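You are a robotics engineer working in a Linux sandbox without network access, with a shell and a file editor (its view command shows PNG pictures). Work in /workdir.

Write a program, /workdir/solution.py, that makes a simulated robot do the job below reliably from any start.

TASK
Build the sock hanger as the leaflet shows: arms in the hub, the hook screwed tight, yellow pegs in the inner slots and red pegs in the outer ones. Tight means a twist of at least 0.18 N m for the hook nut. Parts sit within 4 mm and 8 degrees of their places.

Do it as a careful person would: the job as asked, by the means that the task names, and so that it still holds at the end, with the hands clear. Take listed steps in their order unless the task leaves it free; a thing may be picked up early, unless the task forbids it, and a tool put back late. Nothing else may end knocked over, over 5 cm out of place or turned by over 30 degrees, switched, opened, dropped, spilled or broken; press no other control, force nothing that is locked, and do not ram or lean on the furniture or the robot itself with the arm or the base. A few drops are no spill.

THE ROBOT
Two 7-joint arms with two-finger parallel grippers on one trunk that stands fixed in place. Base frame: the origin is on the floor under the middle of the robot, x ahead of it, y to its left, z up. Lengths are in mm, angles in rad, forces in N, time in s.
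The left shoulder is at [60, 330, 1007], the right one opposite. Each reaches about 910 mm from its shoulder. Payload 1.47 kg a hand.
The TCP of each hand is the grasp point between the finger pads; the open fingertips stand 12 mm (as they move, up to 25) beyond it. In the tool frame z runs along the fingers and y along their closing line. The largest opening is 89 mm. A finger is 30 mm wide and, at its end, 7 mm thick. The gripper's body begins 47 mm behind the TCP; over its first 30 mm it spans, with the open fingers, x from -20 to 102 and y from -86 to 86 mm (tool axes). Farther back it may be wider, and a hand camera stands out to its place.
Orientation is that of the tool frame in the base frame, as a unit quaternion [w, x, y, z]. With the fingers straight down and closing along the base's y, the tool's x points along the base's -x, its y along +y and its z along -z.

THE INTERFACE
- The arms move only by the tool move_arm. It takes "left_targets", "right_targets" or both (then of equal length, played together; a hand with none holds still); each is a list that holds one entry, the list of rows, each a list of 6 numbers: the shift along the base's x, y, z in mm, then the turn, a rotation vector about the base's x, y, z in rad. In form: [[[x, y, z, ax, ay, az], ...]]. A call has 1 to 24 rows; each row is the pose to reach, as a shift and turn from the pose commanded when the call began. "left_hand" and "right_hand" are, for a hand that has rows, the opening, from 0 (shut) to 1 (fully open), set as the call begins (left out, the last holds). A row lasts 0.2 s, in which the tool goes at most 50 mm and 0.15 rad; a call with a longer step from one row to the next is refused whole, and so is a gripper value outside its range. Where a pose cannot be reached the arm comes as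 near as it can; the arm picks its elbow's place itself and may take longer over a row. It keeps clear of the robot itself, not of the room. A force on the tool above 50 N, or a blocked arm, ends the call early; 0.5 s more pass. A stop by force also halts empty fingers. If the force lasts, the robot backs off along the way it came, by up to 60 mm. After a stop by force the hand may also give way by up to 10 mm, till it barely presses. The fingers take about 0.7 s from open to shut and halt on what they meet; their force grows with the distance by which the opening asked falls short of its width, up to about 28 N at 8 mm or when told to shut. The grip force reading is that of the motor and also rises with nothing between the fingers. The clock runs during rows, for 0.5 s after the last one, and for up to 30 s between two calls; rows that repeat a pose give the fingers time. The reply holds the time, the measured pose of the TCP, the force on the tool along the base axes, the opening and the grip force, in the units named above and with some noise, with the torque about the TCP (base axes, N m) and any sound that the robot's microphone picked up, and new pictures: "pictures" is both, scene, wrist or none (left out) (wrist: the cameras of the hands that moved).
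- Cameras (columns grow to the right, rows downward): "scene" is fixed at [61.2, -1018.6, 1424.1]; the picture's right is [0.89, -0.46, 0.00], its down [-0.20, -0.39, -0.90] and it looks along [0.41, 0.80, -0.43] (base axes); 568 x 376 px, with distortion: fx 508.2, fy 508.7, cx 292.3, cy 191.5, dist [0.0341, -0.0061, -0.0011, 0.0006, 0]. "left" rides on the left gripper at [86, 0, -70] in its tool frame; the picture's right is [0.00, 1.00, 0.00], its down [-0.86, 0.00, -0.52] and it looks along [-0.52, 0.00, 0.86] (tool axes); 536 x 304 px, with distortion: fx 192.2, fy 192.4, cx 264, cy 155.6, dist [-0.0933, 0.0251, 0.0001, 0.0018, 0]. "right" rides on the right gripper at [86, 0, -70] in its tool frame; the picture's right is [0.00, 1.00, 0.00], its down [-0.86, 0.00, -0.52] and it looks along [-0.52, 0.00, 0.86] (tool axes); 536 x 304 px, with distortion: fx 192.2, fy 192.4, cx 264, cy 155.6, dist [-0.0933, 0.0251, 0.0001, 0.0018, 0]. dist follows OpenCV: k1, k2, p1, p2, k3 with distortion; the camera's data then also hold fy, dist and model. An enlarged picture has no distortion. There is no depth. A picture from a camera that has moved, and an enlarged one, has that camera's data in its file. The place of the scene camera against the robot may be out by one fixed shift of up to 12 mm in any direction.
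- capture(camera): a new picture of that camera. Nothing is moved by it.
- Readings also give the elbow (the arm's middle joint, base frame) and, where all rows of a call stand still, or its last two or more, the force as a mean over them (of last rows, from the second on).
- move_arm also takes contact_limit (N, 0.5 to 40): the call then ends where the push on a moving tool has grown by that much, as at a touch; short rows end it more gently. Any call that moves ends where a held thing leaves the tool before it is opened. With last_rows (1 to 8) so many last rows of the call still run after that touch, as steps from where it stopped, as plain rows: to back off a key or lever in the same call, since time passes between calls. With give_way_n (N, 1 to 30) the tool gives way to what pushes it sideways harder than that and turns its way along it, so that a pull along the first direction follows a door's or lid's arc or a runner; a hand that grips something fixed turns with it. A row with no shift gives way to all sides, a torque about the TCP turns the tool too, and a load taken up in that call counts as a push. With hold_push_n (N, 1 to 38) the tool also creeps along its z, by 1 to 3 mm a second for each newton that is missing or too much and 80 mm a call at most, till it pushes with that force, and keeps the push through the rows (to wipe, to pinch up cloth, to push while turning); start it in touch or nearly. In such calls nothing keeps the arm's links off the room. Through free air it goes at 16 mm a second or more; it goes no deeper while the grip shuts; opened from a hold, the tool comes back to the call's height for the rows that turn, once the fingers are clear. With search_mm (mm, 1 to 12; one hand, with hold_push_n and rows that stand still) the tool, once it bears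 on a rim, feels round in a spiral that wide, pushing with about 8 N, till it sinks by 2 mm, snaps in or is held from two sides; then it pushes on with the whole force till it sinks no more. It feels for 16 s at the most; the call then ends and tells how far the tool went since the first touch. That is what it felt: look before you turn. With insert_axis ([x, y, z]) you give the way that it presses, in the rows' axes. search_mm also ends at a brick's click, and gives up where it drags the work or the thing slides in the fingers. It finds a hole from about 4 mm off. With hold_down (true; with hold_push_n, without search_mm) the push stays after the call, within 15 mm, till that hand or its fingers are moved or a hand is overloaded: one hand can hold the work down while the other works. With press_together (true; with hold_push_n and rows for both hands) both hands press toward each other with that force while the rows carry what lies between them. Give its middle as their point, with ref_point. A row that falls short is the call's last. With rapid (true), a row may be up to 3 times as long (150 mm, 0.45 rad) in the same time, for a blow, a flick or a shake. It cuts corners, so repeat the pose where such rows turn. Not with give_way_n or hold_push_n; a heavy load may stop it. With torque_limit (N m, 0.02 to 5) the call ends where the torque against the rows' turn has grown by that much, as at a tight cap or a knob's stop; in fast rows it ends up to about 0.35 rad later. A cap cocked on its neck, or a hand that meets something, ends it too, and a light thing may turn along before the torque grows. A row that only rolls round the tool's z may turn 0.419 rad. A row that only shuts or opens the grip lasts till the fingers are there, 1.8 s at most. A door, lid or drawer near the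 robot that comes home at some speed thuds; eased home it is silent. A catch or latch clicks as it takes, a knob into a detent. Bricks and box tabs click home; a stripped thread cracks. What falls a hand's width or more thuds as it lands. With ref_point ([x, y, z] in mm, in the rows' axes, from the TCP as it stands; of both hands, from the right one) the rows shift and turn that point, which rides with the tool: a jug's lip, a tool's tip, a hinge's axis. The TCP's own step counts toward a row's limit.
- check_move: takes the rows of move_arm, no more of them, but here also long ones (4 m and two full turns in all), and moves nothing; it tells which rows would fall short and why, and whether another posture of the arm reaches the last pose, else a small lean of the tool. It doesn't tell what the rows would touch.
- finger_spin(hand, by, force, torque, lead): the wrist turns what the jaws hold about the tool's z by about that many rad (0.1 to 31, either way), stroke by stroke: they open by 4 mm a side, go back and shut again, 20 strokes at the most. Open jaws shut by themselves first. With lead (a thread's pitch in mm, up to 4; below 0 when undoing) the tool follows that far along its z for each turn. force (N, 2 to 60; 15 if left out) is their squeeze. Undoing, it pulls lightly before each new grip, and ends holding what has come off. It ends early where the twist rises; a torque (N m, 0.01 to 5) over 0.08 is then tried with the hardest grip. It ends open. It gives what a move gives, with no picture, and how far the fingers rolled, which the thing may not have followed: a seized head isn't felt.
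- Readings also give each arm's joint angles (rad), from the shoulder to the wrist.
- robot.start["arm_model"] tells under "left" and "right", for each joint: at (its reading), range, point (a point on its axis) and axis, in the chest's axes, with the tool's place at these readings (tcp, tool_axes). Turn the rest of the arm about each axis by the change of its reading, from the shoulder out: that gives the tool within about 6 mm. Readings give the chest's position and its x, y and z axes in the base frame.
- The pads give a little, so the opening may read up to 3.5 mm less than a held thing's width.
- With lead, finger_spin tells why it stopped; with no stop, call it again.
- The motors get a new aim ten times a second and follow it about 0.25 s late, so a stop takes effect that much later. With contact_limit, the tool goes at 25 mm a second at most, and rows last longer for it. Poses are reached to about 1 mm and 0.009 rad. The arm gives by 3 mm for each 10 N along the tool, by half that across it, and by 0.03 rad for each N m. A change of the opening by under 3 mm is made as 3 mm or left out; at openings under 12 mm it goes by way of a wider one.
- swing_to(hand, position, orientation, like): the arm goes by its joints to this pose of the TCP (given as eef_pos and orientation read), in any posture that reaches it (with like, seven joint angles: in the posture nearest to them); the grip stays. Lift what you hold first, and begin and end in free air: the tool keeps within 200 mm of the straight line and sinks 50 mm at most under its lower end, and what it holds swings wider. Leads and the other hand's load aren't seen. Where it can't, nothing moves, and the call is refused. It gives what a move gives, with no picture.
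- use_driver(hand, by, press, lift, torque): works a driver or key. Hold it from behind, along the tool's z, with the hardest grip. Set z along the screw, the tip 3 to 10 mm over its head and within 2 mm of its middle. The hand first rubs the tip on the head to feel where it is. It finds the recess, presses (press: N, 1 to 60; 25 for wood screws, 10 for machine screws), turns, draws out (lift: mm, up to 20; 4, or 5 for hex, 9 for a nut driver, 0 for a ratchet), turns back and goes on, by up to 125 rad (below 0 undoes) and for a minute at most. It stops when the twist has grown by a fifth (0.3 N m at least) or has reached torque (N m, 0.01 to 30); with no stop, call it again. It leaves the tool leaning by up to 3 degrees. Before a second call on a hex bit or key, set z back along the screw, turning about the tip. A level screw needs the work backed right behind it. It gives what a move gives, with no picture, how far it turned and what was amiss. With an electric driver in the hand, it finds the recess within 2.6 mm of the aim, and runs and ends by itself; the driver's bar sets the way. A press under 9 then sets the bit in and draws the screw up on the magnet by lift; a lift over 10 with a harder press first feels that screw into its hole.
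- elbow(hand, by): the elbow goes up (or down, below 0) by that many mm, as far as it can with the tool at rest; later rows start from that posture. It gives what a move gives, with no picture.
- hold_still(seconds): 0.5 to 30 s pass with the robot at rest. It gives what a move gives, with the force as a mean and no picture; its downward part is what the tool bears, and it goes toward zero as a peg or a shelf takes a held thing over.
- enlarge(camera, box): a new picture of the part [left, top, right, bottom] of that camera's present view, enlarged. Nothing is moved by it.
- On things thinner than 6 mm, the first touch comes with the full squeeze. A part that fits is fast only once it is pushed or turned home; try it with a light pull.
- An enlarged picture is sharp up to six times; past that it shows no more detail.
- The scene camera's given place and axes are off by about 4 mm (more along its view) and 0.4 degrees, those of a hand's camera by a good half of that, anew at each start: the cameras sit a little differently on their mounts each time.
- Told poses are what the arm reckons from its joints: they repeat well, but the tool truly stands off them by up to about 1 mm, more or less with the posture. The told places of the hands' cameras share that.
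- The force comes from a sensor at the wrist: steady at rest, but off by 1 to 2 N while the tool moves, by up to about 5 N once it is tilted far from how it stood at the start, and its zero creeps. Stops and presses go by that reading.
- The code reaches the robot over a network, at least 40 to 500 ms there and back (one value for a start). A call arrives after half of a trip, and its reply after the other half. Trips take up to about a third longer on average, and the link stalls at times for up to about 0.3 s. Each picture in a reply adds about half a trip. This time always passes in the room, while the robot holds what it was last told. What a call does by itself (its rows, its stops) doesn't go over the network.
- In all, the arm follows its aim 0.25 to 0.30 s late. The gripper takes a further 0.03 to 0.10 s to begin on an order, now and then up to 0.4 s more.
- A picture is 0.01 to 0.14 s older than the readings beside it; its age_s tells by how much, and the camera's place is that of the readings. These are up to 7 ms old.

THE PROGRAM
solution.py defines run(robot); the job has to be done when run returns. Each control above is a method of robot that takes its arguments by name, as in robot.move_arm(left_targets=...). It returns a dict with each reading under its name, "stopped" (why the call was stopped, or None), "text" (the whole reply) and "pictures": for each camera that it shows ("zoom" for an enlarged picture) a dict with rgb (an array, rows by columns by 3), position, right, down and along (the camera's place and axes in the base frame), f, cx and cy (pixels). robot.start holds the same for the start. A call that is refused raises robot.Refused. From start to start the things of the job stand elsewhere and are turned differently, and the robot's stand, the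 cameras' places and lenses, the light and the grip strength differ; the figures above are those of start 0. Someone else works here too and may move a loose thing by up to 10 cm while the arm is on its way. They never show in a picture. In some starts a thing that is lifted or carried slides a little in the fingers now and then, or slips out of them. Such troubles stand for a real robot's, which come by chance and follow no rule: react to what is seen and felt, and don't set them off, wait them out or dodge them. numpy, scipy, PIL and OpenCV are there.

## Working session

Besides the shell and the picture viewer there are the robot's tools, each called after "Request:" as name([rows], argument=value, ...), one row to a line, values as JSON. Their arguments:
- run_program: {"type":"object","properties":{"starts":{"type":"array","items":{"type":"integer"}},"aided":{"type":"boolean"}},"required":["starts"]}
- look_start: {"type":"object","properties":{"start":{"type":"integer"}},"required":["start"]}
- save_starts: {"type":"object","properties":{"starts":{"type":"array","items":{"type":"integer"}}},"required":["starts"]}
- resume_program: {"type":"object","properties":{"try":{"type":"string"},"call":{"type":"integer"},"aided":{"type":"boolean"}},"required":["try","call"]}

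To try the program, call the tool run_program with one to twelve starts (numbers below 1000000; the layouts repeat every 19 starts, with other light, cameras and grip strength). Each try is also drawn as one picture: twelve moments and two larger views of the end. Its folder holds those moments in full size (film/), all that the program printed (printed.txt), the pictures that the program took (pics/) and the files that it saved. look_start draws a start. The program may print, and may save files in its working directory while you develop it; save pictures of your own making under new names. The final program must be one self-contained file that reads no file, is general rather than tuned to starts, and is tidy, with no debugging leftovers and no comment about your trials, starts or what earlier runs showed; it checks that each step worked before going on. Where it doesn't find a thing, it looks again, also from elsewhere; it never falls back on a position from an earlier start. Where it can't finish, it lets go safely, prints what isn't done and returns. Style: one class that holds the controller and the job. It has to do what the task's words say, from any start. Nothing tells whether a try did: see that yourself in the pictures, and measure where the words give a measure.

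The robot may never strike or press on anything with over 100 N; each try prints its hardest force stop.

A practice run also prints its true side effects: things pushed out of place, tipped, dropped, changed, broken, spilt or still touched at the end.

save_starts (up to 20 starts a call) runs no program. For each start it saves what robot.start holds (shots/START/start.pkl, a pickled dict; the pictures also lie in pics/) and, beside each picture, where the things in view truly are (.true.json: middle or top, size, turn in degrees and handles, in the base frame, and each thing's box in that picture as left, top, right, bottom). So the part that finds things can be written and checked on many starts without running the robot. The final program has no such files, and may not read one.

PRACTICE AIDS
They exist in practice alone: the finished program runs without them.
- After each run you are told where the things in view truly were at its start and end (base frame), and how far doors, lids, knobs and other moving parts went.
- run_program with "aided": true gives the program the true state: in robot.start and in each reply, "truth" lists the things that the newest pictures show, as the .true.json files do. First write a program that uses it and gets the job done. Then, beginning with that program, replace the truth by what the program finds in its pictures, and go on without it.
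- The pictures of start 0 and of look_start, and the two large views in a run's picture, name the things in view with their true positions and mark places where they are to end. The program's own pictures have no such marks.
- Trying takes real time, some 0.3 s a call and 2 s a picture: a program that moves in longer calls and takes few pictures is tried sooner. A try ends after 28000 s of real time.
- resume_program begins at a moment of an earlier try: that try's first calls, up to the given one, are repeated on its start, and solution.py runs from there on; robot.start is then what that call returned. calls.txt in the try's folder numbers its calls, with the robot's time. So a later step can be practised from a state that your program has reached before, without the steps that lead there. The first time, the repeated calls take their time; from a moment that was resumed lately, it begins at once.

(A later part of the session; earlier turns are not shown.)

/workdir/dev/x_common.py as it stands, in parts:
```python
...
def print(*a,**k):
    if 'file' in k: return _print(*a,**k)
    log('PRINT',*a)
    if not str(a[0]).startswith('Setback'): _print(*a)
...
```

Request:
run_program(starts=[2001,2002,2003,2004,2005,2006,2007,2008,2009,2010,2011,2012])

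```text
start 2001: the program ran to its end; ended at 1783 s after 876 calls; force stops 0; side effects: none; picture: runs/038_start2001/film.png
truly, at the start (base frame, mm): sock hanger hub middle [581.0, 125.0, 798.0], turned -102.0 degrees; hanger arm middle [446.0, 458.0, 750.0], turned 51.0 degrees; hanger peg middle [469.0, -246.0, 784.0], turned -91.0 degrees; hanger peg middle [470.0, -142.0, 784.0], turned -91.0 degrees; hanger arm middle [459.0, 309.0, 755.0], turned -111.0 degrees; hanger peg middle [544.0, -299.0, 784.0], turned -91.0 degrees; hanger peg middle [469.0, -298.0, 784.0], turned -91.0 degrees; hanger arm middle [578.0, 349.0, 758.0], turned -123.0 degrees; hanger peg middle [545.0, -195.0, 784.0], turned -91.0 degrees; hanger peg middle [544.0, -247.0, 784.0], turned -91.0 degrees; hanger arm middle [661.0, 327.0, 756.0], turned 78.0 degrees; hanger peg middle [470.0, -194.0, 784.0], turned -91.0 degrees; hanger peg middle [545.0, -143.0, 784.0], turned -91.0 degrees; hook nut middle [674.0, -128.0, 773.0], turned -8.0 degrees; hanger peg board middle [560.0, -221.0, 758.0], turned -91.0 degrees; hanger arm board middle [579.0, 378.0, 748.0], turned -88.0 degrees
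truly, at the end (base frame, mm): sock hanger hub middle [559.0, 176.0, 798.0], turned -115.0 degrees; hanger arm middle [625.0, 145.0, 835.0], turned -25.0 degrees; hanger peg middle [590.0, 241.0, 821.0], turned -115.0 degrees; hanger peg middle [608.0, 281.0, 821.0], turned 66.0 degrees; hanger arm middle [528.0, 110.0, 835.0], turned -115.0 degrees; hanger peg middle [529.0, 112.0, 821.0], turned -115.0 degrees; hanger peg middle [510.0, 72.0, 821.0], turned 64.0 degrees; hanger arm middle [493.0, 207.0, 835.0], turned 155.0 degrees; hanger peg middle [494.0, 207.0, 821.0], turned -25.0 degrees; hanger peg middle [454.0, 226.0, 821.0], turned 155.0 degrees; hanger arm middle [591.0, 242.0, 835.0], turned 65.0 degrees; hanger peg middle [624.0, 146.0, 821.0], turned -25.0 degrees; hanger peg middle [664.0, 127.0, 821.0], turned -24.0 degrees; hook nut middle [559.0, 176.0, 887.0], turned 60.0 degrees
Setback 1: the right hand was stopped on its way: stopped (right hand): the held thing left the tool; the commanded pose is now the measured one
Setback 2: the right hand was stopped on its way: stopped (right hand): the held thing left the tool; the commanded pose is now the measured one
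Setback 3: there is no way to bring the red peg to its place
Setback 4: the red peg has to be looked for
The sock hanger is built.

start 2002: the program ran to its end; ended at 1237 s after 678 calls; force stops 0; side effects: none; picture: runs/038_start2002/film.png
truly, at the start (base frame, mm): sock hanger hub middle [482.0, 107.0, 798.0], turned 13.0 degrees; hanger arm middle [396.0, 338.0, 755.0], turned 179.0 degrees; hanger peg middle [372.0, -218.0, 784.0], turned -89.0 degrees; hanger peg middle [370.0, -114.0, 784.0], turned -89.0 degrees; hanger arm middle [360.0, 500.0, 755.0], turned -88.0 degrees; hanger peg middle [447.0, -269.0, 784.0], turned -89.0 degrees; hanger peg middle [372.0, -270.0, 784.0], turned -89.0 degrees; hanger arm middle [572.0, 311.0, 754.0], turned -24.0 degrees; hanger peg middle [446.0, -165.0, 784.0], turned -89.0 degrees; hanger peg middle [447.0, -217.0, 784.0], turned -89.0 degrees; hanger arm middle [572.0, 464.0, 755.0], turned 169.0 degrees; hanger peg middle [371.0, -166.0, 784.0], turned -89.0 degrees; hanger peg middle [445.0, -113.0, 784.0], turned -89.0 degrees; hook nut middle [403.0, -324.0, 771.0], turned -97.0 degrees; red plug middle [674.0, -301.0, 754.0], turned -90.0 degrees; red plug middle [674.0, -343.0, 754.0], turned -90.0 degrees
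truly, at the end (base frame, mm): sock hanger hub middle [477.0, 104.0, 798.0], turned 9.0 degrees; hanger arm middle [467.0, 177.0, 835.0], turned 99.0 degrees; hanger peg middle [548.0, 115.0, 821.0], turned 9.0 degrees; hanger peg middle [461.0, 219.0, 821.0], turned -81.0 degrees; hanger arm middle [488.0, 32.0, 835.0], turned -81.0 degrees; hanger peg middle [467.0, 175.0, 821.0], turned 98.0 degrees; hanger peg middle [495.0, -10.0, 821.0], turned -81.0 degrees; hanger arm middle [549.0, 115.0, 835.0], turned 9.0 degrees; hanger peg middle [488.0, 34.0, 821.0], turned -81.0 degrees; hanger peg middle [362.0, 87.0, 821.0], turned -171.0 degrees; hanger arm middle [405.0, 93.0, 835.0], turned -171.0 degrees; hanger peg middle [407.0, 94.0, 821.0], turned -172.0 degrees; hanger peg middle [591.0, 122.0, 821.0], turned 9.0 degrees; hook nut middle [477.0, 104.0, 887.0], turned 4.0 degrees; hanger arm board middle [480.0, 424.0, 748.0], turned -92.0 degrees
The sock hanger is built.

start 2003: the program ran to its end; ended at 1241 s after 752 calls; force stops 0; side effects: none; picture: runs/038_start2003/film.png
truly, at the start (base frame, mm): sock hanger hub middle [629.0, 149.0, 798.0], turned -152.0 degrees; hanger arm middle [441.0, 321.0, 753.0], turned -30.0 degrees; hanger peg middle [433.0, -268.0, 784.0], turned -83.0 degrees; hanger peg middle [421.0, -165.0, 784.0], turned -83.0 degrees; hanger arm middle [464.0, 524.0, 754.0], turned 115.0 degrees; hanger peg middle [514.0, -311.0, 784.0], turned -83.0 degrees; hanger peg middle [439.0, -319.0, 784.0], turned -83.0 degrees; hanger arm middle [590.0, 518.0, 755.0], turned 38.0 degrees; hanger peg middle [502.0, -207.0, 784.0], turned -83.0 degrees; hanger peg middle [508.0, -259.0, 784.0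], turned -83.0 degrees; hanger arm middle [660.0, 336.0, 750.0], turned 135.0 degrees; hanger peg middle [427.0, -216.0, 784.0], turned -83.0 degrees; hanger peg middle [495.0, -156.0, 784.0], turned -83.0 degrees; hook nut middle [552.0, -66.0, 756.0], turned 110.0 degrees; hanger peg board middle [520.0, -231.0, 758.0], turned -83.0 degrees; yellow plug middle [724.0, -217.0, 754.0], turned -90.0 degrees
truly, at the end (base frame, mm): sock hanger hub middle [511.0, 123.0, 798.0], turned -147.0 degrees; hanger arm middle [472.0, 184.0, 835.0], turned 123.0 degrees; hanger peg middle [551.0, 63.0, 821.0], turned -56.0 degrees; hanger peg middle [415.0, 59.0, 821.0], turned 33.0 degrees; hanger arm middle [451.0, 83.0, 835.0], turned -146.0 degrees; hanger peg middle [472.0, 183.0, 821.0], turned 123.0 degrees; hanger peg middle [576.0, 27.0, 821.0], turned 123.0 degrees; hanger arm middle [552.0, 62.0, 835.0], turned -56.0 degrees; hanger peg middle [572.0, 162.0, 821.0], turned -147.0 degrees; hanger peg middle [448.0, 219.0, 821.0], turned -57.0 degrees; hanger arm middle [572.0, 163.0, 835.0], turned 33.0 degrees; hanger peg middle [452.0, 83.0, 821.0], turned -147.0 degrees; hanger peg middle [608.0, 186.0, 821.0], turned 33.0 degrees; hook nut middle [511.0, 123.0, 887.0], turned 28.0 degrees; hanger arm board middle [517.0, 447.0, 748.0], turned -83.0 degrees
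Setback 1: the left hand was stopped on its way: stopped (left hand): the held thing left the tool; the commanded pose is now the measured one
The sock hanger is built.

start 2004: the program ran to its end; ended at 1181 s after 663 calls; force stops 0; side effects: none; picture: runs/038_start2004/film.png
truly, at the start (base frame, mm): sock hanger hub middle [706.0, 0.0, 798.0], turned -79.0 degrees; hanger arm middle [732.0, 493.0, 755.0], turned -81.0 degrees; hanger peg middle [518.0, -281.0, 784.0], turned -93.0 degrees; hanger peg middle [524.0, -177.0, 784.0], turned -93.0 degrees; hanger arm middle [575.0, 410.0, 758.0], turned -89.0 degrees; hanger peg middle [590.0, -337.0, 784.0], turned -93.0 degrees; hanger peg middle [515.0, -333.0, 784.0], turned -93.0 degrees; hanger arm middle [734.0, 264.0, 747.0], turned 16.0 degrees; hanger peg middle [596.0, -233.0, 784.0], turned -93.0 degrees; hanger peg middle [593.0, -285.0, 784.0], turned -93.0 degrees; hanger arm middle [679.0, 383.0, 755.0], turned -15.0 degrees; hanger peg middle [521.0, -229.0, 784.0], turned -93.0 degrees; hanger peg middle [599.0, -181.0, 784.0], turned -93.0 degrees; hook nut middle [664.0, -166.0, 773.0], turned -116.0 degrees; hanger peg board middle [609.0, -259.0, 758.0], turned -93.0 degrees
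truly, at the end (base frame, mm): sock hanger hub middle [526.0, 16.0, 798.0], turned -96.0 degrees; hanger arm middle [518.0, -57.0, 835.0], turned -95.0 degrees; hanger peg middle [518.0, -55.0, 821.0], turned -96.0 degrees; hanger peg middle [640.0, 4.0, 821.0], turned -6.0 degrees; hanger arm middle [533.0, 88.0, 835.0], turned 84.0 degrees; hanger peg middle [596.0, 8.0, 821.0], turned -6.0 degrees; hanger peg middle [410.0, 29.0, 821.0], turned 174.0 degrees; hanger arm middle [598.0, 8.0, 835.0], turned -6.0 degrees; hanger peg middle [533.0, 87.0, 821.0], turned 84.0 degrees; hanger peg middle [514.0, -99.0, 821.0], turned -95.0 degrees; hanger arm middle [453.0, 24.0, 835.0], turned 174.0 degrees; hanger peg middle [454.0, 24.0, 821.0], turned 174.0 degrees; hanger peg middle [538.0, 131.0, 821.0], turned 84.0 degrees; hook nut middle [526.0, 16.0, 887.0], turned -11.0 degrees
The sock hanger is built.

start 2005: the program ran to its end; ended at 2280 s after 1344 calls; force stops 0; side effects: none; picture: runs/038_start2005/film.png
truly, at the start (base frame, mm): sock hanger hub middle [645.0, 235.0, 798.0], turned -169.0 degrees; hanger arm middle [416.0, 449.0, 755.0], turned 62.0 degrees; hanger peg middle [440.0, -123.0, 784.0], turned -89.0 degrees; hanger peg middle [438.0, -19.0, 784.0], turned -89.0 degrees; hanger arm middle [591.0, 447.0, 755.0], turned -19.0 degrees; hanger peg middle [516.0, -173.0, 784.0], turned -89.0 degrees; hanger peg middle [441.0, -174.0, 784.0], turned -89.0 degrees; hanger arm middle [604.0, 362.0, 755.0], turned -9.0 degrees; hanger peg middle [514.0, -69.0, 784.0], turned -89.0 degrees; hanger peg middle [515.0, -121.0, 784.0], turned -89.0 degrees; hanger arm middle [606.0, 541.0, 755.0], turned -137.0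 degrees; hanger peg middle [439.0, -71.0, 784.0], turned -89.0 degrees; hanger peg middle [513.0, -17.0, 784.0], turned -89.0 degrees; hook nut middle [619.0, -224.0, 768.0], turned -30.0 degrees; hanger peg board middle [529.0, -95.0, 758.0], turned -89.0 degrees; yellow plug middle [724.0, -167.0, 754.0], turned -90.0 degrees
truly, at the end (base frame, mm): sock hanger hub middle [464.0, 221.0, 798.0], turned -170.0 degrees; hanger arm middle [392.0, 209.0, 835.0], turned -170.0 degrees; hanger peg middle [476.0, 151.0, 821.0], turned 100.0 degrees; hanger peg middle [484.0, 107.0, 821.0], turned 100.0 degrees; hanger arm middle [451.0, 293.0, 835.0], turned 101.0 degrees; hanger peg middle [393.0, 209.0, 821.0], turned -170.0 degrees; hanger peg middle [349.0, 202.0, 821.0], turned -169.0 degrees; hanger arm middle [536.0, 234.0, 835.0], turned 11.0 degrees; hanger peg middle [534.0, 234.0, 821.0], turned 11.0 degrees; hanger peg middle [443.0, 335.0, 821.0], turned 100.0 degrees; hanger arm middle [476.0, 149.0, 835.0], turned -80.0 degrees; hanger peg middle [451.0, 292.0, 821.0], turned 101.0 degrees; hanger peg middle [577.0, 242.0, 821.0], turned 10.0 degrees; hook nut middle [464.0, 221.0, 887.0], turned 5.0 degrees; hanger arm board middle [530.0, 475.0, 748.0], turned -90.0 degrees
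Setback 1: the left hand was stopped on its way: stopped (left hand): the held thing left the tool; the commanded pose is now the measured one
Setback 2: the left hand was stopped on its way: stopped (left hand): the held thing left the tool; the commanded pose is now the measured one
Setback 3: the red peg has to be looked for
Setback 4: the red peg has to be looked for
Setback 5: the fingers did not close well on the red peg
Setback 6: the fingers did not close well on the red peg
Setback 7: the red peg has to be looked for
Setback 8: the red peg has to be looked for
Setback 9: the red peg has to be looked for
Setback 10: the red peg has to be looked for
Setback 11: the red peg has to be looked for
Setback 12: the red peg has to be looked for
Setback 13: the red peg has to be looked for
Setback 14: there is no way to bring the red peg to its place
The sock hanger is built.

start 2006: the program ran to its end; ended at 1148 s after 677 calls; force stops 0; side effects: none; picture: runs/038_start2006/film.png
truly, at the start (base frame, mm): sock hanger hub middle [550.0, 109.0, 798.0], turned 149.0 degrees; hanger arm middle [350.0, 507.0, 753.0], turned 179.0 degrees; hanger peg middle [364.0, -177.0, 784.0], turned -90.0 degrees; hanger peg middle [365.0, -73.0, 784.0], turned -90.0 degrees; hanger arm middle [430.0, 367.0, 756.0], turned -99.0 degrees; hanger peg middle [439.0, -229.0, 784.0], turned -90.0 degrees; hanger peg middle [364.0, -229.0, 784.0], turned -90.0 degrees; hanger arm middle [490.0, 543.0, 755.0], turned -10.0 degrees; hanger peg middle [440.0, -125.0, 784.0], turned -90.0 degrees; hanger peg middle [439.0, -177.0, 784.0], turned -90.0 degrees; hanger arm middle [529.0, 376.0, 756.0], turned -169.0 degrees; hanger peg middle [365.0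, -125.0, 784.0], turned -90.0 degrees; hanger peg middle [440.0, -73.0, 784.0], turned -90.0 degrees; hook nut middle [539.0, -94.0, 773.0], turned -76.0 degrees; hanger peg board middle [454.0, -152.0, 758.0], turned -90.0 degrees
truly, at the end (base frame, mm): sock hanger hub middle [551.0, 111.0, 798.0], turned 148.0 degrees; hanger arm middle [613.0, 72.0, 835.0], turned -32.0 degrees; hanger peg middle [612.0, 73.0, 821.0], turned -32.0 degrees; hanger peg middle [649.0, 50.0, 821.0], turned -32.0 degrees; hanger arm middle [490.0, 150.0, 835.0], turned 148.0 degrees; hanger peg middle [491.0, 149.0, 821.0], turned 148.0 degrees; hanger peg middle [490.0, 13.0, 821.0], turned -122.0 degrees; hanger arm middle [512.0, 49.0, 835.0], turned -122.0 degrees; hanger peg middle [513.0, 51.0, 821.0], turned -122.0 degrees; hanger peg middle [613.0, 208.0, 821.0], turned 58.0 degrees; hanger arm middle [591.0, 172.0, 835.0], turned 58.0 degrees; hanger peg middle [590.0, 171.0, 821.0], turned 56.0 degrees; hanger peg middle [454.0, 173.0, 821.0], turned 149.0 degrees; hook nut middle [551.0, 111.0, 887.0], turned 53.0 degrees; hanger arm board middle [461.0, 447.0, 748.0], turned -89.0 degrees
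The sock hanger is built.

start 2007: the program ran to its end; ended at 1325 s after 797 calls; force stops 0; side effects: none; picture: runs/038_start2007/film.png
truly, at the start (base frame, mm): sock hanger hub middle [473.0, 255.0, 798.0], turned -44.0 degrees; hanger arm middle [348.0, 570.0, 758.0], turned -81.0 degrees; hanger peg middle [383.0, -167.0, 784.0], turned -83.0 degrees; hanger peg middle [370.0, -64.0, 784.0], turned -83.0 degrees; hanger arm middle [441.0, 610.0, 755.0], turned 97.0 degrees; hanger peg middle [464.0, -209.0, 784.0], turned -83.0 degrees; hanger peg middle [390.0, -218.0, 784.0], turned -83.0 degrees; hanger arm middle [615.0, 395.0, 747.0], turned 47.0 degrees; hanger peg middle [451.0, -106.0, 784.0], turned -83.0 degrees; hanger peg middle [458.0, -157.0, 784.0], turned -83.0 degrees; hanger arm middle [530.0, 615.0, 755.0], turned -55.0 degrees; hanger peg middle [377.0, -115.0, 784.0], turned -83.0 degrees; hanger peg middle [444.0, -54.0, 784.0], turned -83.0 degrees; hook nut middle [583.0, -115.0, 773.0], turned 15.0 degrees; hanger peg board middle [469.0, -129.0, 758.0], turned -83.0 degrees; yellow plug middle [674.0, -159.0, 754.0], turned -90.0 degrees
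truly, at the end (base frame, mm): sock hanger hub middle [473.0, 254.0, 798.0], turned -47.0 degrees; hanger arm middle [423.0, 307.0, 835.0], turned 133.0 degrees; hanger peg middle [521.0, 201.0, 821.0], turned 133.0 degrees; hanger peg middle [388.0, 175.0, 821.0], turned -137.0 degrees; hanger arm middle [420.0, 204.0, 835.0], turned -136.0 degrees; hanger peg middle [420.0, 204.0, 821.0], turned -136.0 degrees; hanger peg middle [556.0, 333.0, 821.0], turned 44.0 degrees; hanger arm middle [526.0, 304.0, 835.0], turned 44.0 degrees; hanger peg middle [424.0, 306.0, 821.0], turned 133.0 degrees; hanger peg middle [552.0, 170.0, 821.0], turned -47.0 degrees; hanger arm middle [523.0, 200.0, 835.0], turned -47.0 degrees; hanger peg middle [525.0, 303.0, 821.0], turned 43.0 degrees; hanger peg middle [393.0, 338.0, 821.0], turned 133.0 degrees; hook nut middle [473.0, 254.0, 887.0], turned 38.0 degrees; hanger arm board middle [467.0, 573.0, 748.0], turned -88.0 degrees
Setback 1: the left hand was stopped on its way: stopped (left hand): the held thing left the tool; the commanded pose is now the measured one
Setback 2: the left hand was stopped on its way: stopped (left hand): the held thing left the tool; the commanded pose is now the measured one
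The sock hanger is built.

start 2008: the program ran to its end; ended at 1109 s after 681 calls; force stops 0; side effects: none; picture: runs/038_start2008/film.png
truly, at the start (base frame, mm): sock hanger hub middle [468.0, 208.0, 798.0], turned -133.0 degrees; hanger arm middle [322.0, 522.0, 757.0], turned 113.0 degrees; hanger peg middle [331.0, -94.0, 784.0], turned -95.0 degrees; hanger peg middle [340.0, 10.0, 784.0], turned -95.0 degrees; hanger arm middle [397.0, 647.0, 755.0], turned 76.0 degrees; hanger peg middle [401.0, -152.0, 784.0], turned -95.0 degrees; hanger peg middle [326.0, -146.0, 784.0], turned -95.0 degrees; hanger arm middle [448.0, 519.0, 758.0], turned -88.0 degrees; hanger peg middle [410.0, -49.0, 784.0], turned -95.0 degrees; hanger peg middle [405.0, -100.0, 784.0], turned -95.0 degrees; hanger arm middle [509.0, 556.0, 755.0], turned 112.0 degrees; hanger peg middle [335.0, -42.0, 784.0], turned -95.0 degrees; hanger peg middle [414.0, 3.0, 784.0], turned -95.0 degrees; hook nut middle [556.0, 10.0, 773.0], turned 72.0 degrees; hanger peg board middle [423.0, -76.0, 758.0], turned -95.0 degrees; yellow plug middle [624.0, -117.0, 754.0], turned -90.0 degrees
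truly, at the end (base frame, mm): sock hanger hub middle [471.0, 208.0, 798.0], turned -133.0 degrees; hanger arm middle [417.0, 257.0, 835.0], turned 137.0 degrees; hanger peg middle [423.0, 155.0, 821.0], turned -133.0 degrees; hanger peg middle [555.0, 130.0, 821.0], turned -43.0 degrees; hanger arm middle [524.0, 158.0, 835.0], turned -43.0 degrees; hanger peg middle [523.0, 159.0, 821.0], turned -43.0 degrees; hanger peg middle [549.0, 292.0, 821.0], turned 47.0 degrees; hanger arm middle [521.0, 261.0, 835.0], turned 47.0 degrees; hanger peg middle [419.0, 256.0, 821.0], turned 137.0 degrees; hanger peg middle [386.0, 287.0, 821.0], turned -43.0 degrees; hanger arm middle [422.0, 154.0, 835.0], turned -132.0 degrees; hanger peg middle [519.0, 260.0, 821.0], turned 47.0 degrees; hanger peg middle [393.0, 122.0, 821.0], turned -132.0 degrees; hook nut middle [471.0, 208.0, 887.0], turned 42.0 degrees; hanger arm board middle [426.0, 570.0, 748.0], turned -90.0 degrees
The sock hanger is built.

start 2009: the program ran to its end; ended at 1169 s after 676 calls; force stops 0; side effects: none; picture: runs/038_start2009/film.png
truly, at the start (base frame, mm): sock hanger hub middle [491.0, 281.0, 798.0], turned -145.0 degrees; hanger arm middle [320.0, 508.0, 758.0], turned -93.0 degrees; hanger peg middle [327.0, -118.0, 784.0], turned -91.0 degrees; hanger peg middle [329.0, -14.0, 784.0], turned -91.0 degrees; hanger arm middle [411.0, 396.0, 755.0], turned 16.0 degrees; hanger peg middle [401.0, -171.0, 784.0], turned -91.0 degrees; hanger peg middle [326.0, -170.0, 784.0], turned -91.0 degrees; hanger arm middle [398.0, 488.0, 758.0], turned -111.0 degrees; hanger peg middle [403.0, -67.0, 784.0], turned -91.0 degrees; hanger peg middle [402.0,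 -119.0, 784.0], turned -91.0 degrees; hanger arm middle [519.0, 426.0, 755.0], turned 114.0 degrees; hanger peg middle [328.0, -66.0, 784.0], turned -91.0 degrees; hanger peg middle [404.0, -15.0, 784.0], turned -91.0 degrees; hook nut middle [507.0, -173.0, 773.0], turned 150.0 degrees; hanger peg board middle [417.0, -93.0, 758.0], turned -91.0 degrees; yellow plug middle [624.0, -117.0, 754.0], turned -90.0 degrees
truly, at the end (base frame, mm): sock hanger hub middle [493.0, 282.0, 798.0], turned -145.0 degrees; hanger arm middle [535.0, 222.0, 835.0], turned -55.0 degrees; hanger peg middle [453.0, 341.0, 821.0], turned 124.0 degrees; hanger peg middle [428.0, 378.0, 821.0], turned -55.0 degrees; hanger arm middle [553.0, 324.0, 835.0], turned 35.0 degrees; hanger peg middle [552.0, 323.0, 821.0], turned 35.0 degrees; hanger peg middle [588.0, 348.0, 821.0], turned 35.0 degrees; hanger arm middle [433.0, 241.0, 835.0], turned -145.0 degrees; hanger peg middle [534.0, 224.0, 821.0], turned -55.0 degrees; hanger peg middle [559.0, 188.0, 821.0], turned -56.0 degrees; hanger arm middle [452.0, 343.0, 835.0], turned 125.0 degrees; hanger peg middle [434.0, 242.0, 821.0], turned -146.0 degrees; hanger peg middle [398.0, 217.0, 821.0], turned -145.0 degrees; hook nut middle [493.0, 282.0, 887.0], turned 31.0 degrees; hanger arm board middle [420.0, 504.0, 748.0], turned -93.0 degrees
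The sock hanger is built.

start 2010: the program ran to its end; ended at 1181 s after 705 calls; force stops 0; side effects: none; picture: runs/038_start2010/film.png
truly, at the start (base frame, mm): sock hanger hub middle [503.0, 219.0, 798.0], turned -70.0 degrees; hanger arm middle [415.0, 399.0, 753.0], turned -17.0 degrees; hanger peg middle [379.0, -122.0, 784.0], turned -92.0 degrees; hanger peg middle [384.0, -18.0, 784.0], turned -92.0 degrees; hanger arm middle [356.0, 580.0, 755.0], turned 123.0 degrees; hanger peg middle [452.0, -177.0, 784.0], turned -92.0 degrees; hanger peg middle [377.0, -174.0, 784.0], turned -92.0 degrees; hanger arm middle [589.0, 535.0, 755.0], turned 96.0 degrees; hanger peg middle [456.0, -73.0, 784.0], turned -92.0 degrees; hanger peg middle [454.0, -125.0, 784.0], turned -92.0 degrees; hanger arm middle [526.0, 548.0, 755.0], turned -89.0 degrees; hanger peg middle [381.0, -70.0, 784.0], turned -92.0 degrees; hanger peg middle [459.0, -21.0, 784.0], turned -92.0 degrees; hook nut middle [594.0, 64.0, 756.0], turned 94.0 degrees; hanger peg board middle [470.0, -100.0, 758.0], turned -92.0 degrees; hanger arm board middle [463.0, 518.0, 748.0], turned -89.0 degrees
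truly, at the end (base frame, mm): sock hanger hub middle [505.0, 222.0, 798.0], turned -68.0 degrees; hanger arm middle [573.0, 250.0, 835.0], turned 23.0 degrees; hanger peg middle [571.0, 250.0, 821.0], turned 23.0 degrees; hanger peg middle [461.0, 330.0, 821.0], turned -68.0 degrees; hanger arm middle [533.0, 155.0, 835.0], turned -68.0 degrees; hanger peg middle [478.0, 288.0, 821.0], turned 112.0 degrees; hanger peg middle [612.0, 266.0, 821.0], turned 23.0 degrees; hanger arm middle [478.0, 290.0, 835.0], turned 112.0 degrees; hanger peg middle [532.0, 156.0, 821.0], turned -67.0 degrees; hanger peg middle [398.0, 178.0, 821.0], turned -158.0 degrees; hanger arm middle [437.0, 195.0, 835.0], turned -157.0 degrees; hanger peg middle [439.0, 195.0, 821.0], turned -158.0 degrees; hanger peg middle [549.0, 116.0, 821.0], turned -68.0 degrees; hook nut middle [505.0, 222.0, 887.0], turned 17.0 degrees; hanger arm board middle [463.0, 518.0, 748.0], turned -89.0 degrees
The sock hanger is built.

start 2011: the program ran to its end; ended at 1181 s after 682 calls; force stops 0; side effects: none; picture: runs/038_start2011/film.png
truly, at the start (base frame, mm): sock hanger hub middle [527.0, 149.0, 798.0], turned -70.0 degrees; hanger arm middle [332.0, 352.0, 749.0], turned 97.0 degrees; hanger peg middle [375.0, -198.0, 784.0], turned -97.0 degrees; hanger peg middle [387.0, -95.0, 784.0], turned -97.0 degrees; hanger arm middle [608.0, 367.0, 752.0], turned 6.0 degrees; hanger peg middle [443.0, -258.0, 784.0], turned -97.0 degrees; hanger peg middle [369.0, -250.0, 784.0], turned -97.0 degrees; hanger arm middle [369.0, 516.0, 754.0], turned -159.0 degrees; hanger peg middle [455.0, -155.0, 784.0], turned -97.0 degrees; hanger peg middle [449.0, -207.0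, 784.0], turned -97.0 degrees; hanger arm middle [518.0, 386.0, 758.0], turned 93.0 degrees; hanger peg middle [381.0, -146.0, 784.0], turned -97.0 degrees; hanger peg middle [461.0, -103.0, 784.0], turned -97.0 degrees; hook nut middle [576.0, -89.0, 771.0], turned 97.0 degrees; hanger peg board middle [467.0, -182.0, 758.0], turned -97.0 degrees; red plug middle [674.0, -293.0, 754.0], turned -90.0 degrees
truly, at the end (base frame, mm): sock hanger hub middle [530.0, 151.0, 798.0], turned -72.0 degrees; hanger arm middle [461.0, 128.0, 835.0], turned -161.0 degrees; hanger peg middle [597.0, 174.0, 821.0], turned 19.0 degrees; hanger peg middle [640.0, 188.0, 821.0], turned 19.0 degrees; hanger arm middle [599.0, 174.0, 835.0], turned 19.0 degrees; hanger peg middle [462.0, 128.0, 821.0], turned -161.0 degrees; hanger peg middle [420.0, 115.0, 821.0], turned -162.0 degrees; hanger arm middle [553.0, 82.0, 835.0], turned -71.0 degrees; hanger peg middle [508.0, 219.0, 821.0], turned 108.0 degrees; hanger peg middle [494.0, 261.0, 821.0], turned -72.0 degrees; hanger arm middle [508.0, 220.0, 835.0], turned 108.0 degrees; hanger peg middle [553.0, 83.0, 821.0], turned -72.0 degrees; hanger peg middle [568.0, 41.0, 821.0], turned 109.0 degrees; hook nut middle [530.0, 151.0, 887.0], turned 13.0 degrees; hanger arm board middle [469.0, 471.0, 748.0], turned -88.0 degrees
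The sock hanger is built.

start 2012: the program ran to its end; ended at 1137 s after 661 calls; force stops 0; side effects: none; picture: runs/038_start2012/film.png
truly, at the start (base frame, mm): sock hanger hub middle [628.0, 262.0, 798.0], turned 28.0 degrees; hanger arm middle [653.0, 542.0, 758.0], turned -174.0 degrees; hanger peg middle [487.0, -30.0, 784.0], turned -89.0 degrees; hanger peg middle [486.0, 74.0, 784.0], turned -89.0 degrees; hanger arm middle [589.0, 490.0, 755.0], turned -9.0 degrees; hanger peg middle [562.0, -81.0, 784.0], turned -89.0 degrees; hanger peg middle [487.0, -82.0, 784.0], turned -89.0 degrees; hanger arm middle [565.0, 664.0, 755.0], turned 96.0 degrees; hanger peg middle [561.0, 23.0, 784.0], turned -89.0 degrees; hanger peg middle [562.0, -29.0, 784.0], turned -89.0 degrees; hanger arm middle [671.0, 632.0, 755.0], turned 125.0 degrees; hanger peg middle [486.0, 22.0, 784.0], turned -89.0 degrees; hanger peg middle [561.0, 75.0, 784.0], turned -89.0 degrees; hook nut middle [715.0, 42.0, 768.0], turned 33.0 degrees; hanger peg board middle [576.0, -3.0, 758.0], turned -89.0 degrees
truly, at the end (base frame, mm): sock hanger hub middle [627.0, 259.0, 798.0], turned 26.0 degrees; hanger arm middle [595.0, 324.0, 835.0], turned 116.0 degrees; hanger peg middle [659.0, 195.0, 821.0], turned -64.0 degrees; hanger peg middle [730.0, 310.0, 821.0], turned -153.0 degrees; hanger arm middle [692.0, 291.0, 835.0], turned 26.0 degrees; hanger peg middle [691.0, 291.0, 821.0], turned 27.0 degrees; hanger peg middle [523.0, 208.0, 821.0], turned -154.0 degrees; hanger arm middle [659.0, 193.0, 835.0], turned -64.0 degrees; hanger peg middle [596.0, 323.0, 821.0], turned 116.0 degrees; hanger peg middle [575.0, 363.0, 821.0],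 turned 116.0 degrees; hanger arm middle [561.0, 227.0, 835.0], turned -154.0 degrees; hanger peg middle [563.0, 227.0, 821.0], turned -155.0 degrees; hanger peg middle [678.0, 154.0, 821.0], turned 116.0 degrees; hook nut middle [627.0, 259.0, 887.0], turned 20.0 degrees
The sock hanger is built.
```

```bash
cd /workdir; ls runs/038_start2005 runs/038_start2005/film; ls runs/038_start2005/pics | wc -l; grep -n "PATIENCE" solution.py; grep -n "left the tool" runs/038_start2005/calls.txt | head; head -5 runs/038_start2005/calls.txt | cut -c1-200
```

```text
runs/038_start2005:
calls.txt
film
film.png
pics
printed.txt
solution.py

runs/038_start2005/film:
00_0s.png
01_56s.png
02_138s.png
03_224s.png
04_356s.png
05_556s.png
06_766s.png
07_1001s.png
08_1242s.png
09_1530s.png
10_1884s.png
11_2280s.png
772
36:PATIENCE = 40                              # setbacks after which the job is given up
1932:        for attempt in range(PATIENCE):
1 2.4 s swing_to
2 4.6 s swing_to
3 5.4 s move_arm
4 8.6 s swing_to
5 11.7 s swing_to
```

View /workdir/runs/038_start2005/film.png

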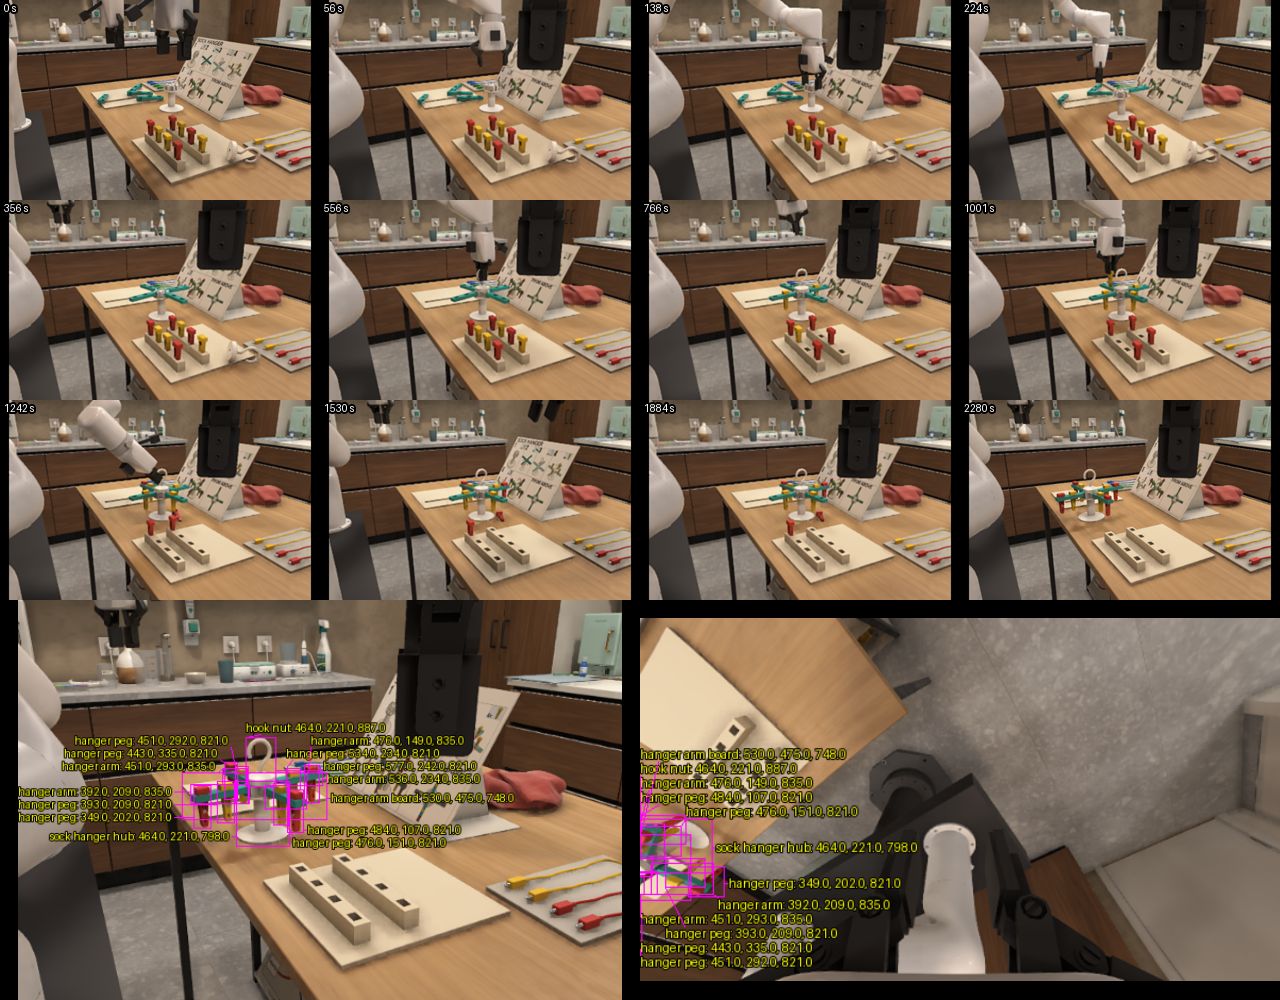

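```bash
cd /workdir; cat > /tmp/chk.py <<'EOF'
import numpy as np
# hub(x,y,yaw); arms (x,y,yaw); yellow; red; nut  (all z were 835 / 821 / 887)
D={2001:((559,176,-115),[(625,145,-25),(528,110,-115),(493,207,155),(591,242,65)],[(590,241,-115),(529,112,-115),(494,207,-25),(624,146,-25)],[(608,281,66),(510,72,64),(454,226,155),(664,127,-24)],(559,176)),
2002:((477,104,9),[(467,177,99),(488,32,-81),(549,115,9),(405,93,-171)],[(548,115,9),(467,175,98),(488,34,-81),(407,94,-172)],[(461,219,-81),(495,-10,-81),(362,87,-171),(591,122,9)],(477,104)),
2003:((511,123,-147),[(472,184,123),(451,83,-146),(552,62,-56),(572,163,33)],[(551,63,-56),(472,183,123),(572,162,-147),(452,83,-147)],[(415,59,33),(576,27,123),(448,219,-57),(608,186,33)],(511,123)),
2004:((526,16,-96),[(518,-57,-95),(533,88,84),(598,8,-6),(453,24,174)],[(518,-55,-96),(596,8,-6),(533,87,84),(454,24,174)],[(640,4,-6),(410,29,174),(514,-99,-95),(538,131,84)],(526,16)),
2005:((464,221,-170),[(392,209,-170),(451,293,101),(536,234,11),(476,149,-80)],[(476,151,100),(393,209,-170),(534,234,11),(451,292,101)],[(484,107,100),(349,202,-169),(443,335,100),(577,242,10)],(464,221)),
2006:((551,111,148),[(613,72,-32),(490,150,148),(512,49,-122),(591,172,58)],[(612,73,-32),(491,149,148),(513,51,-122),(590,171,56)],[(649,50,-32),(490,13,-122),(613,208,58),(454,173,149)],(551,111)),
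2007:((473,254,-47),[(423,307,133),(420,204,-136),(526,304,44),(523,200,-47)],[(521,201,133),(420,204,-136),(424,306,133),(525,303,43)],[(388,175,-137),(556,333,44),(552,170,-47),(393,338,133)],(473,254)),
2008:((471,208,-133),[(417,257,137),(524,158,-43),(521,261,47),(422,154,-132)],[(423,155,-133),(523,159,-43),(419,256,137),(519,260,47)],[(555,130,-43),(549,292,47),(386,287,-43),(393,122,-132)],(471,208)),
2009:((493,282,-145),[(535,222,-55),(553,324,35),(433,241,-145),(452,343,125)],[(453,341,124),(552,323,35),(534,224,-55),(434,242,-146)],[(428,378,-55),(588,348,35),(559,188,-56),(398,217,-145)],(493,282)),
2010:((505,222,-68),[(573,250,23),(533,155,-68),(478,290,112),(437,195,-157)],[(571,250,23),(478,288,112),(532,156,-67),(439,195,-158)],[(461,330,-68),(612,266,23),(398,178,-158),(549,116,-68)],(505,222)),
2011:((530,151,-72),[(461,128,-161),(599,174,19),(553,82,-71),(508,220,108)],[(597,174,19),(462,128,-161),(508,219,108),(553,83,-72)],[(640,188,19),(420,115,-162),(494,261,-72),(568,41,109)],(530,151)),
2012:((627,259,26),[(595,324,116),(692,291,26),(659,193,-64),(561,227,-154)],[(659,195,-64),(691,291,27),(596,323,116),(563,227,-155)],[(730,310,-153),(523,208,-154),(575,363,116),(678,154,116)],(627,259))}
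for s,(h,a,y,r,n) in D.items():
    out=[]
    for parts,R,per in ((a,73,360),(y,71,180),(r,115,180)):
        ks=[];e=0;t=0
        for p in parts:
            d=np.array(p[:2])-h[:2]; k=round((np.degrees(np.arctan2(d[1],d[0]))-h[2])/90); ks.append(k%4)
            ang=np.radians(h[2]+90*k); e=max(e,np.linalg.norm(d-R*np.array([np.cos(ang),np.sin(ang)])))
            t=max(t,abs((p[2]-h[2]-90*k+per/2)%per-per/2))
        out.append((sorted(ks)==[0,1,2,3],round(e,1),t))
    print(s,out,n==h[:2])
EOF
python /tmp/chk.py; cmp solution.py runs/038_start2012/solution.py && echo same; sed -n 1,60p solution.py; grep -n "#" solution.py | sed -n 1,200p | cut -c1-150 | grep -iv "^[0-9]*:\s*# ---" | sed -n 1,80p; python -m pyflakes solution.py 2>/dev/null
```

```text
2001 [(True, np.float64(1.2), 0), (True, np.float64(1.2), 0), (True, np.float64(1.6), 1.0)] True
2002 [(True, np.float64(1.7), 0), (True, np.float64(1.4), 1.0), (True, np.float64(2.4), 0)] True
2003 [(True, np.float64(1.3), 1.0), (True, np.float64(1.5), 1.0), (True, np.float64(2.4), 0)] True
2004 [(True, np.float64(0.9), 1.0), (True, np.float64(1.5), 0), (True, np.float64(1.9), 1.0)] True
2005 [(True, np.float64(0.7), 1.0), (True, np.float64(1.3), 1.0), (True, np.float64(2.0), 1.0)] True
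2006 [(True, np.float64(1.6), 0), (True, np.float64(1.4), 2.0), (True, np.float64(1.2), 1.0)] True
2007 [(True, np.float64(0.6), 1.0), (True, np.float64(1.9), 1.0), (True, np.float64(1.6), 1.0)] True
2008 [(True, np.float64(1.0), 1.0), (True, np.float64(1.2), 0), (True, np.float64(1.9), 1.0)] True
2009 [(True, np.float64(1.5), 0), (True, np.float64(1.1), 1.0), (True, np.float64(2.0), 1.0)] True
2010 [(True, np.float64(0.9), 1.0), (True, np.float64(1.4), 1.0), (True, np.float64(1.7), 1.0)] True
2011 [(True, np.float64(0.7), 1.0), (True, np.float64(1.2), 1.0), (True, np.float64(2.5), 1.0)] True
2012 [(True, np.float64(0.6), 0), (True, np.float64(0.9), 1.0), (True, np.float64(1.7), 1.0)] True
same
"""Builds the sock hanger: arms into the hub, hook nut screwed tight, yellow pegs, red pegs.

Every part is located by fitting its edge model to pictures from the hand cameras. Grasps, hand-overs
and paths are chosen with the arms' own kinematics and a clearance check. Poses are 4 x 4 matrices in
the base frame; lengths are in mm and angles in rad.
"""
from contextlib import suppress
from functools import lru_cache
from itertools import chain, islice, permutations, product
from types import SimpleNamespace as Record

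import cv2
import numpy as np
from numpy.linalg import inv, norm
from scipy import ndimage
from scipy.spatial import ConvexHull
from scipy.spatial.transform import Rotation

HANDS = ("left", "right")
OTHER = {"left": "right", "right": "left"}
X, Y, Z = np.eye(3)
PI = np.pi
FULL_OPENING = 88.9
TABLE_HEIGHT = 740.0
BOARD = 8.0                                # thickness of the boards that the parts lie on
HUB_HEIGHT = 104.0                         # from the table to the top of the hub's crown
ARM_SEAT = 12.55                           # from the hub's axis to the head of a seated arm
SLOTS = {"yellow": 59.5, "red": 103.5}     # from an arm's head to the slot for each colour
PEG_HEAD, PEG_LENGTH = 12.0, 71.8
STUD = 12.0                                # height of the threaded stud over the crown
THREAD, CLAMPED, PITCH = 8.0, 2.0, 2.0     # the nut's height over the crown as it catches and when down; its pitch
TIGHT, PUSH = 0.25, 28.0                   # the least twist accepted, in N m, and the push that holds the hub, in N
RING = 58.1                                # from the nut's underside to the middle of its hook
BINS, SPAN = 12, 70                        # edge directions told apart; the widest slide, in pixels
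FOUND = 0.45                               # the least score of a fit that is believed
PATIENCE = 40                              # setbacks after which the job is given up


class Setback(Exception):
    """A step did not work; the job goes on from what is seen afterwards."""


def among(thing, things):
    return any(thing is other for other in things)


def cheapest(options, bound, extra):
    """The option whose bound and extra cost add up to the least, or None; the extra cost is the slow one to find."""
    best, least = None, np.inf
    for option in sorted(options, key=bound):
        if bound(option) >= least - 0.2:
            break
        if bound(option) + extra(option) < least:
            best, least = option, bound(option) + extra(option)
    return best


# ---------------------------------------------------------------- poses

def shift(x=0.0, y=0.0, z=0.0):
25:BOARD = 8.0                                # thickness of the boards that the parts lie on
26:HUB_HEIGHT = 104.0                         # from the table to the top of the hub's crown
27:ARM_SEAT = 12.55                           # from the hub's axis to the head of a seated arm
28:SLOTS = {"yellow": 59.5, "red": 103.5}     # from an arm's head to the slot for each colour
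30:STUD = 12.0                                # height of the threaded stud over the crown
31:THREAD, CLAMPED, PITCH = 8.0, 2.0, 2.0     # the nut's height over the crown as it catches and when down; its pitch
32:TIGHT, PUSH = 0.25, 28.0                   # the least twist accepted, in N m, and the push that holds the hub, in N
33:RING = 58.1                                # from the nut's underside to the middle of its hook
34:BINS, SPAN = 12, 70                        # edge directions told apart; the widest slide, in pixels
35:FOUND = 0.45                               # the least score of a fit that is believed
36:PATIENCE = 40                              # setbacks after which the job is given up
330:RACK = shape([box(-28, 28, -13, 13, -PEG_LENGTH, -43)])    # the piece of rack round a peg, in the peg's frame
702:            grasp.cost += 2.5 * (grasp.pose[0, 0] > 0)    # the camera should look down on the head
792:PLACES = list(product(range(310, 830, 100), range(-500, 760, 100)))    # a grid over all that the arms reach
794:# A kind of part: its looks and grasps, how far over its place it enters (entry) and is carried (lift), the score at
795:# which it counts as seen (sure), how it usually rests and may have fallen (rests, falls), the turns that look alike
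796:# from afar (flips), and the turns in which it fits its place (symmetry).
1193:        if part.kind is ARMS and shows_origin(hand, inv(part.grip)):    # only its head tells an arm's top side
1692:        if kind is not ARMS:    # a peg drops the last bit, so that no finger bears on the arm as it opens
```

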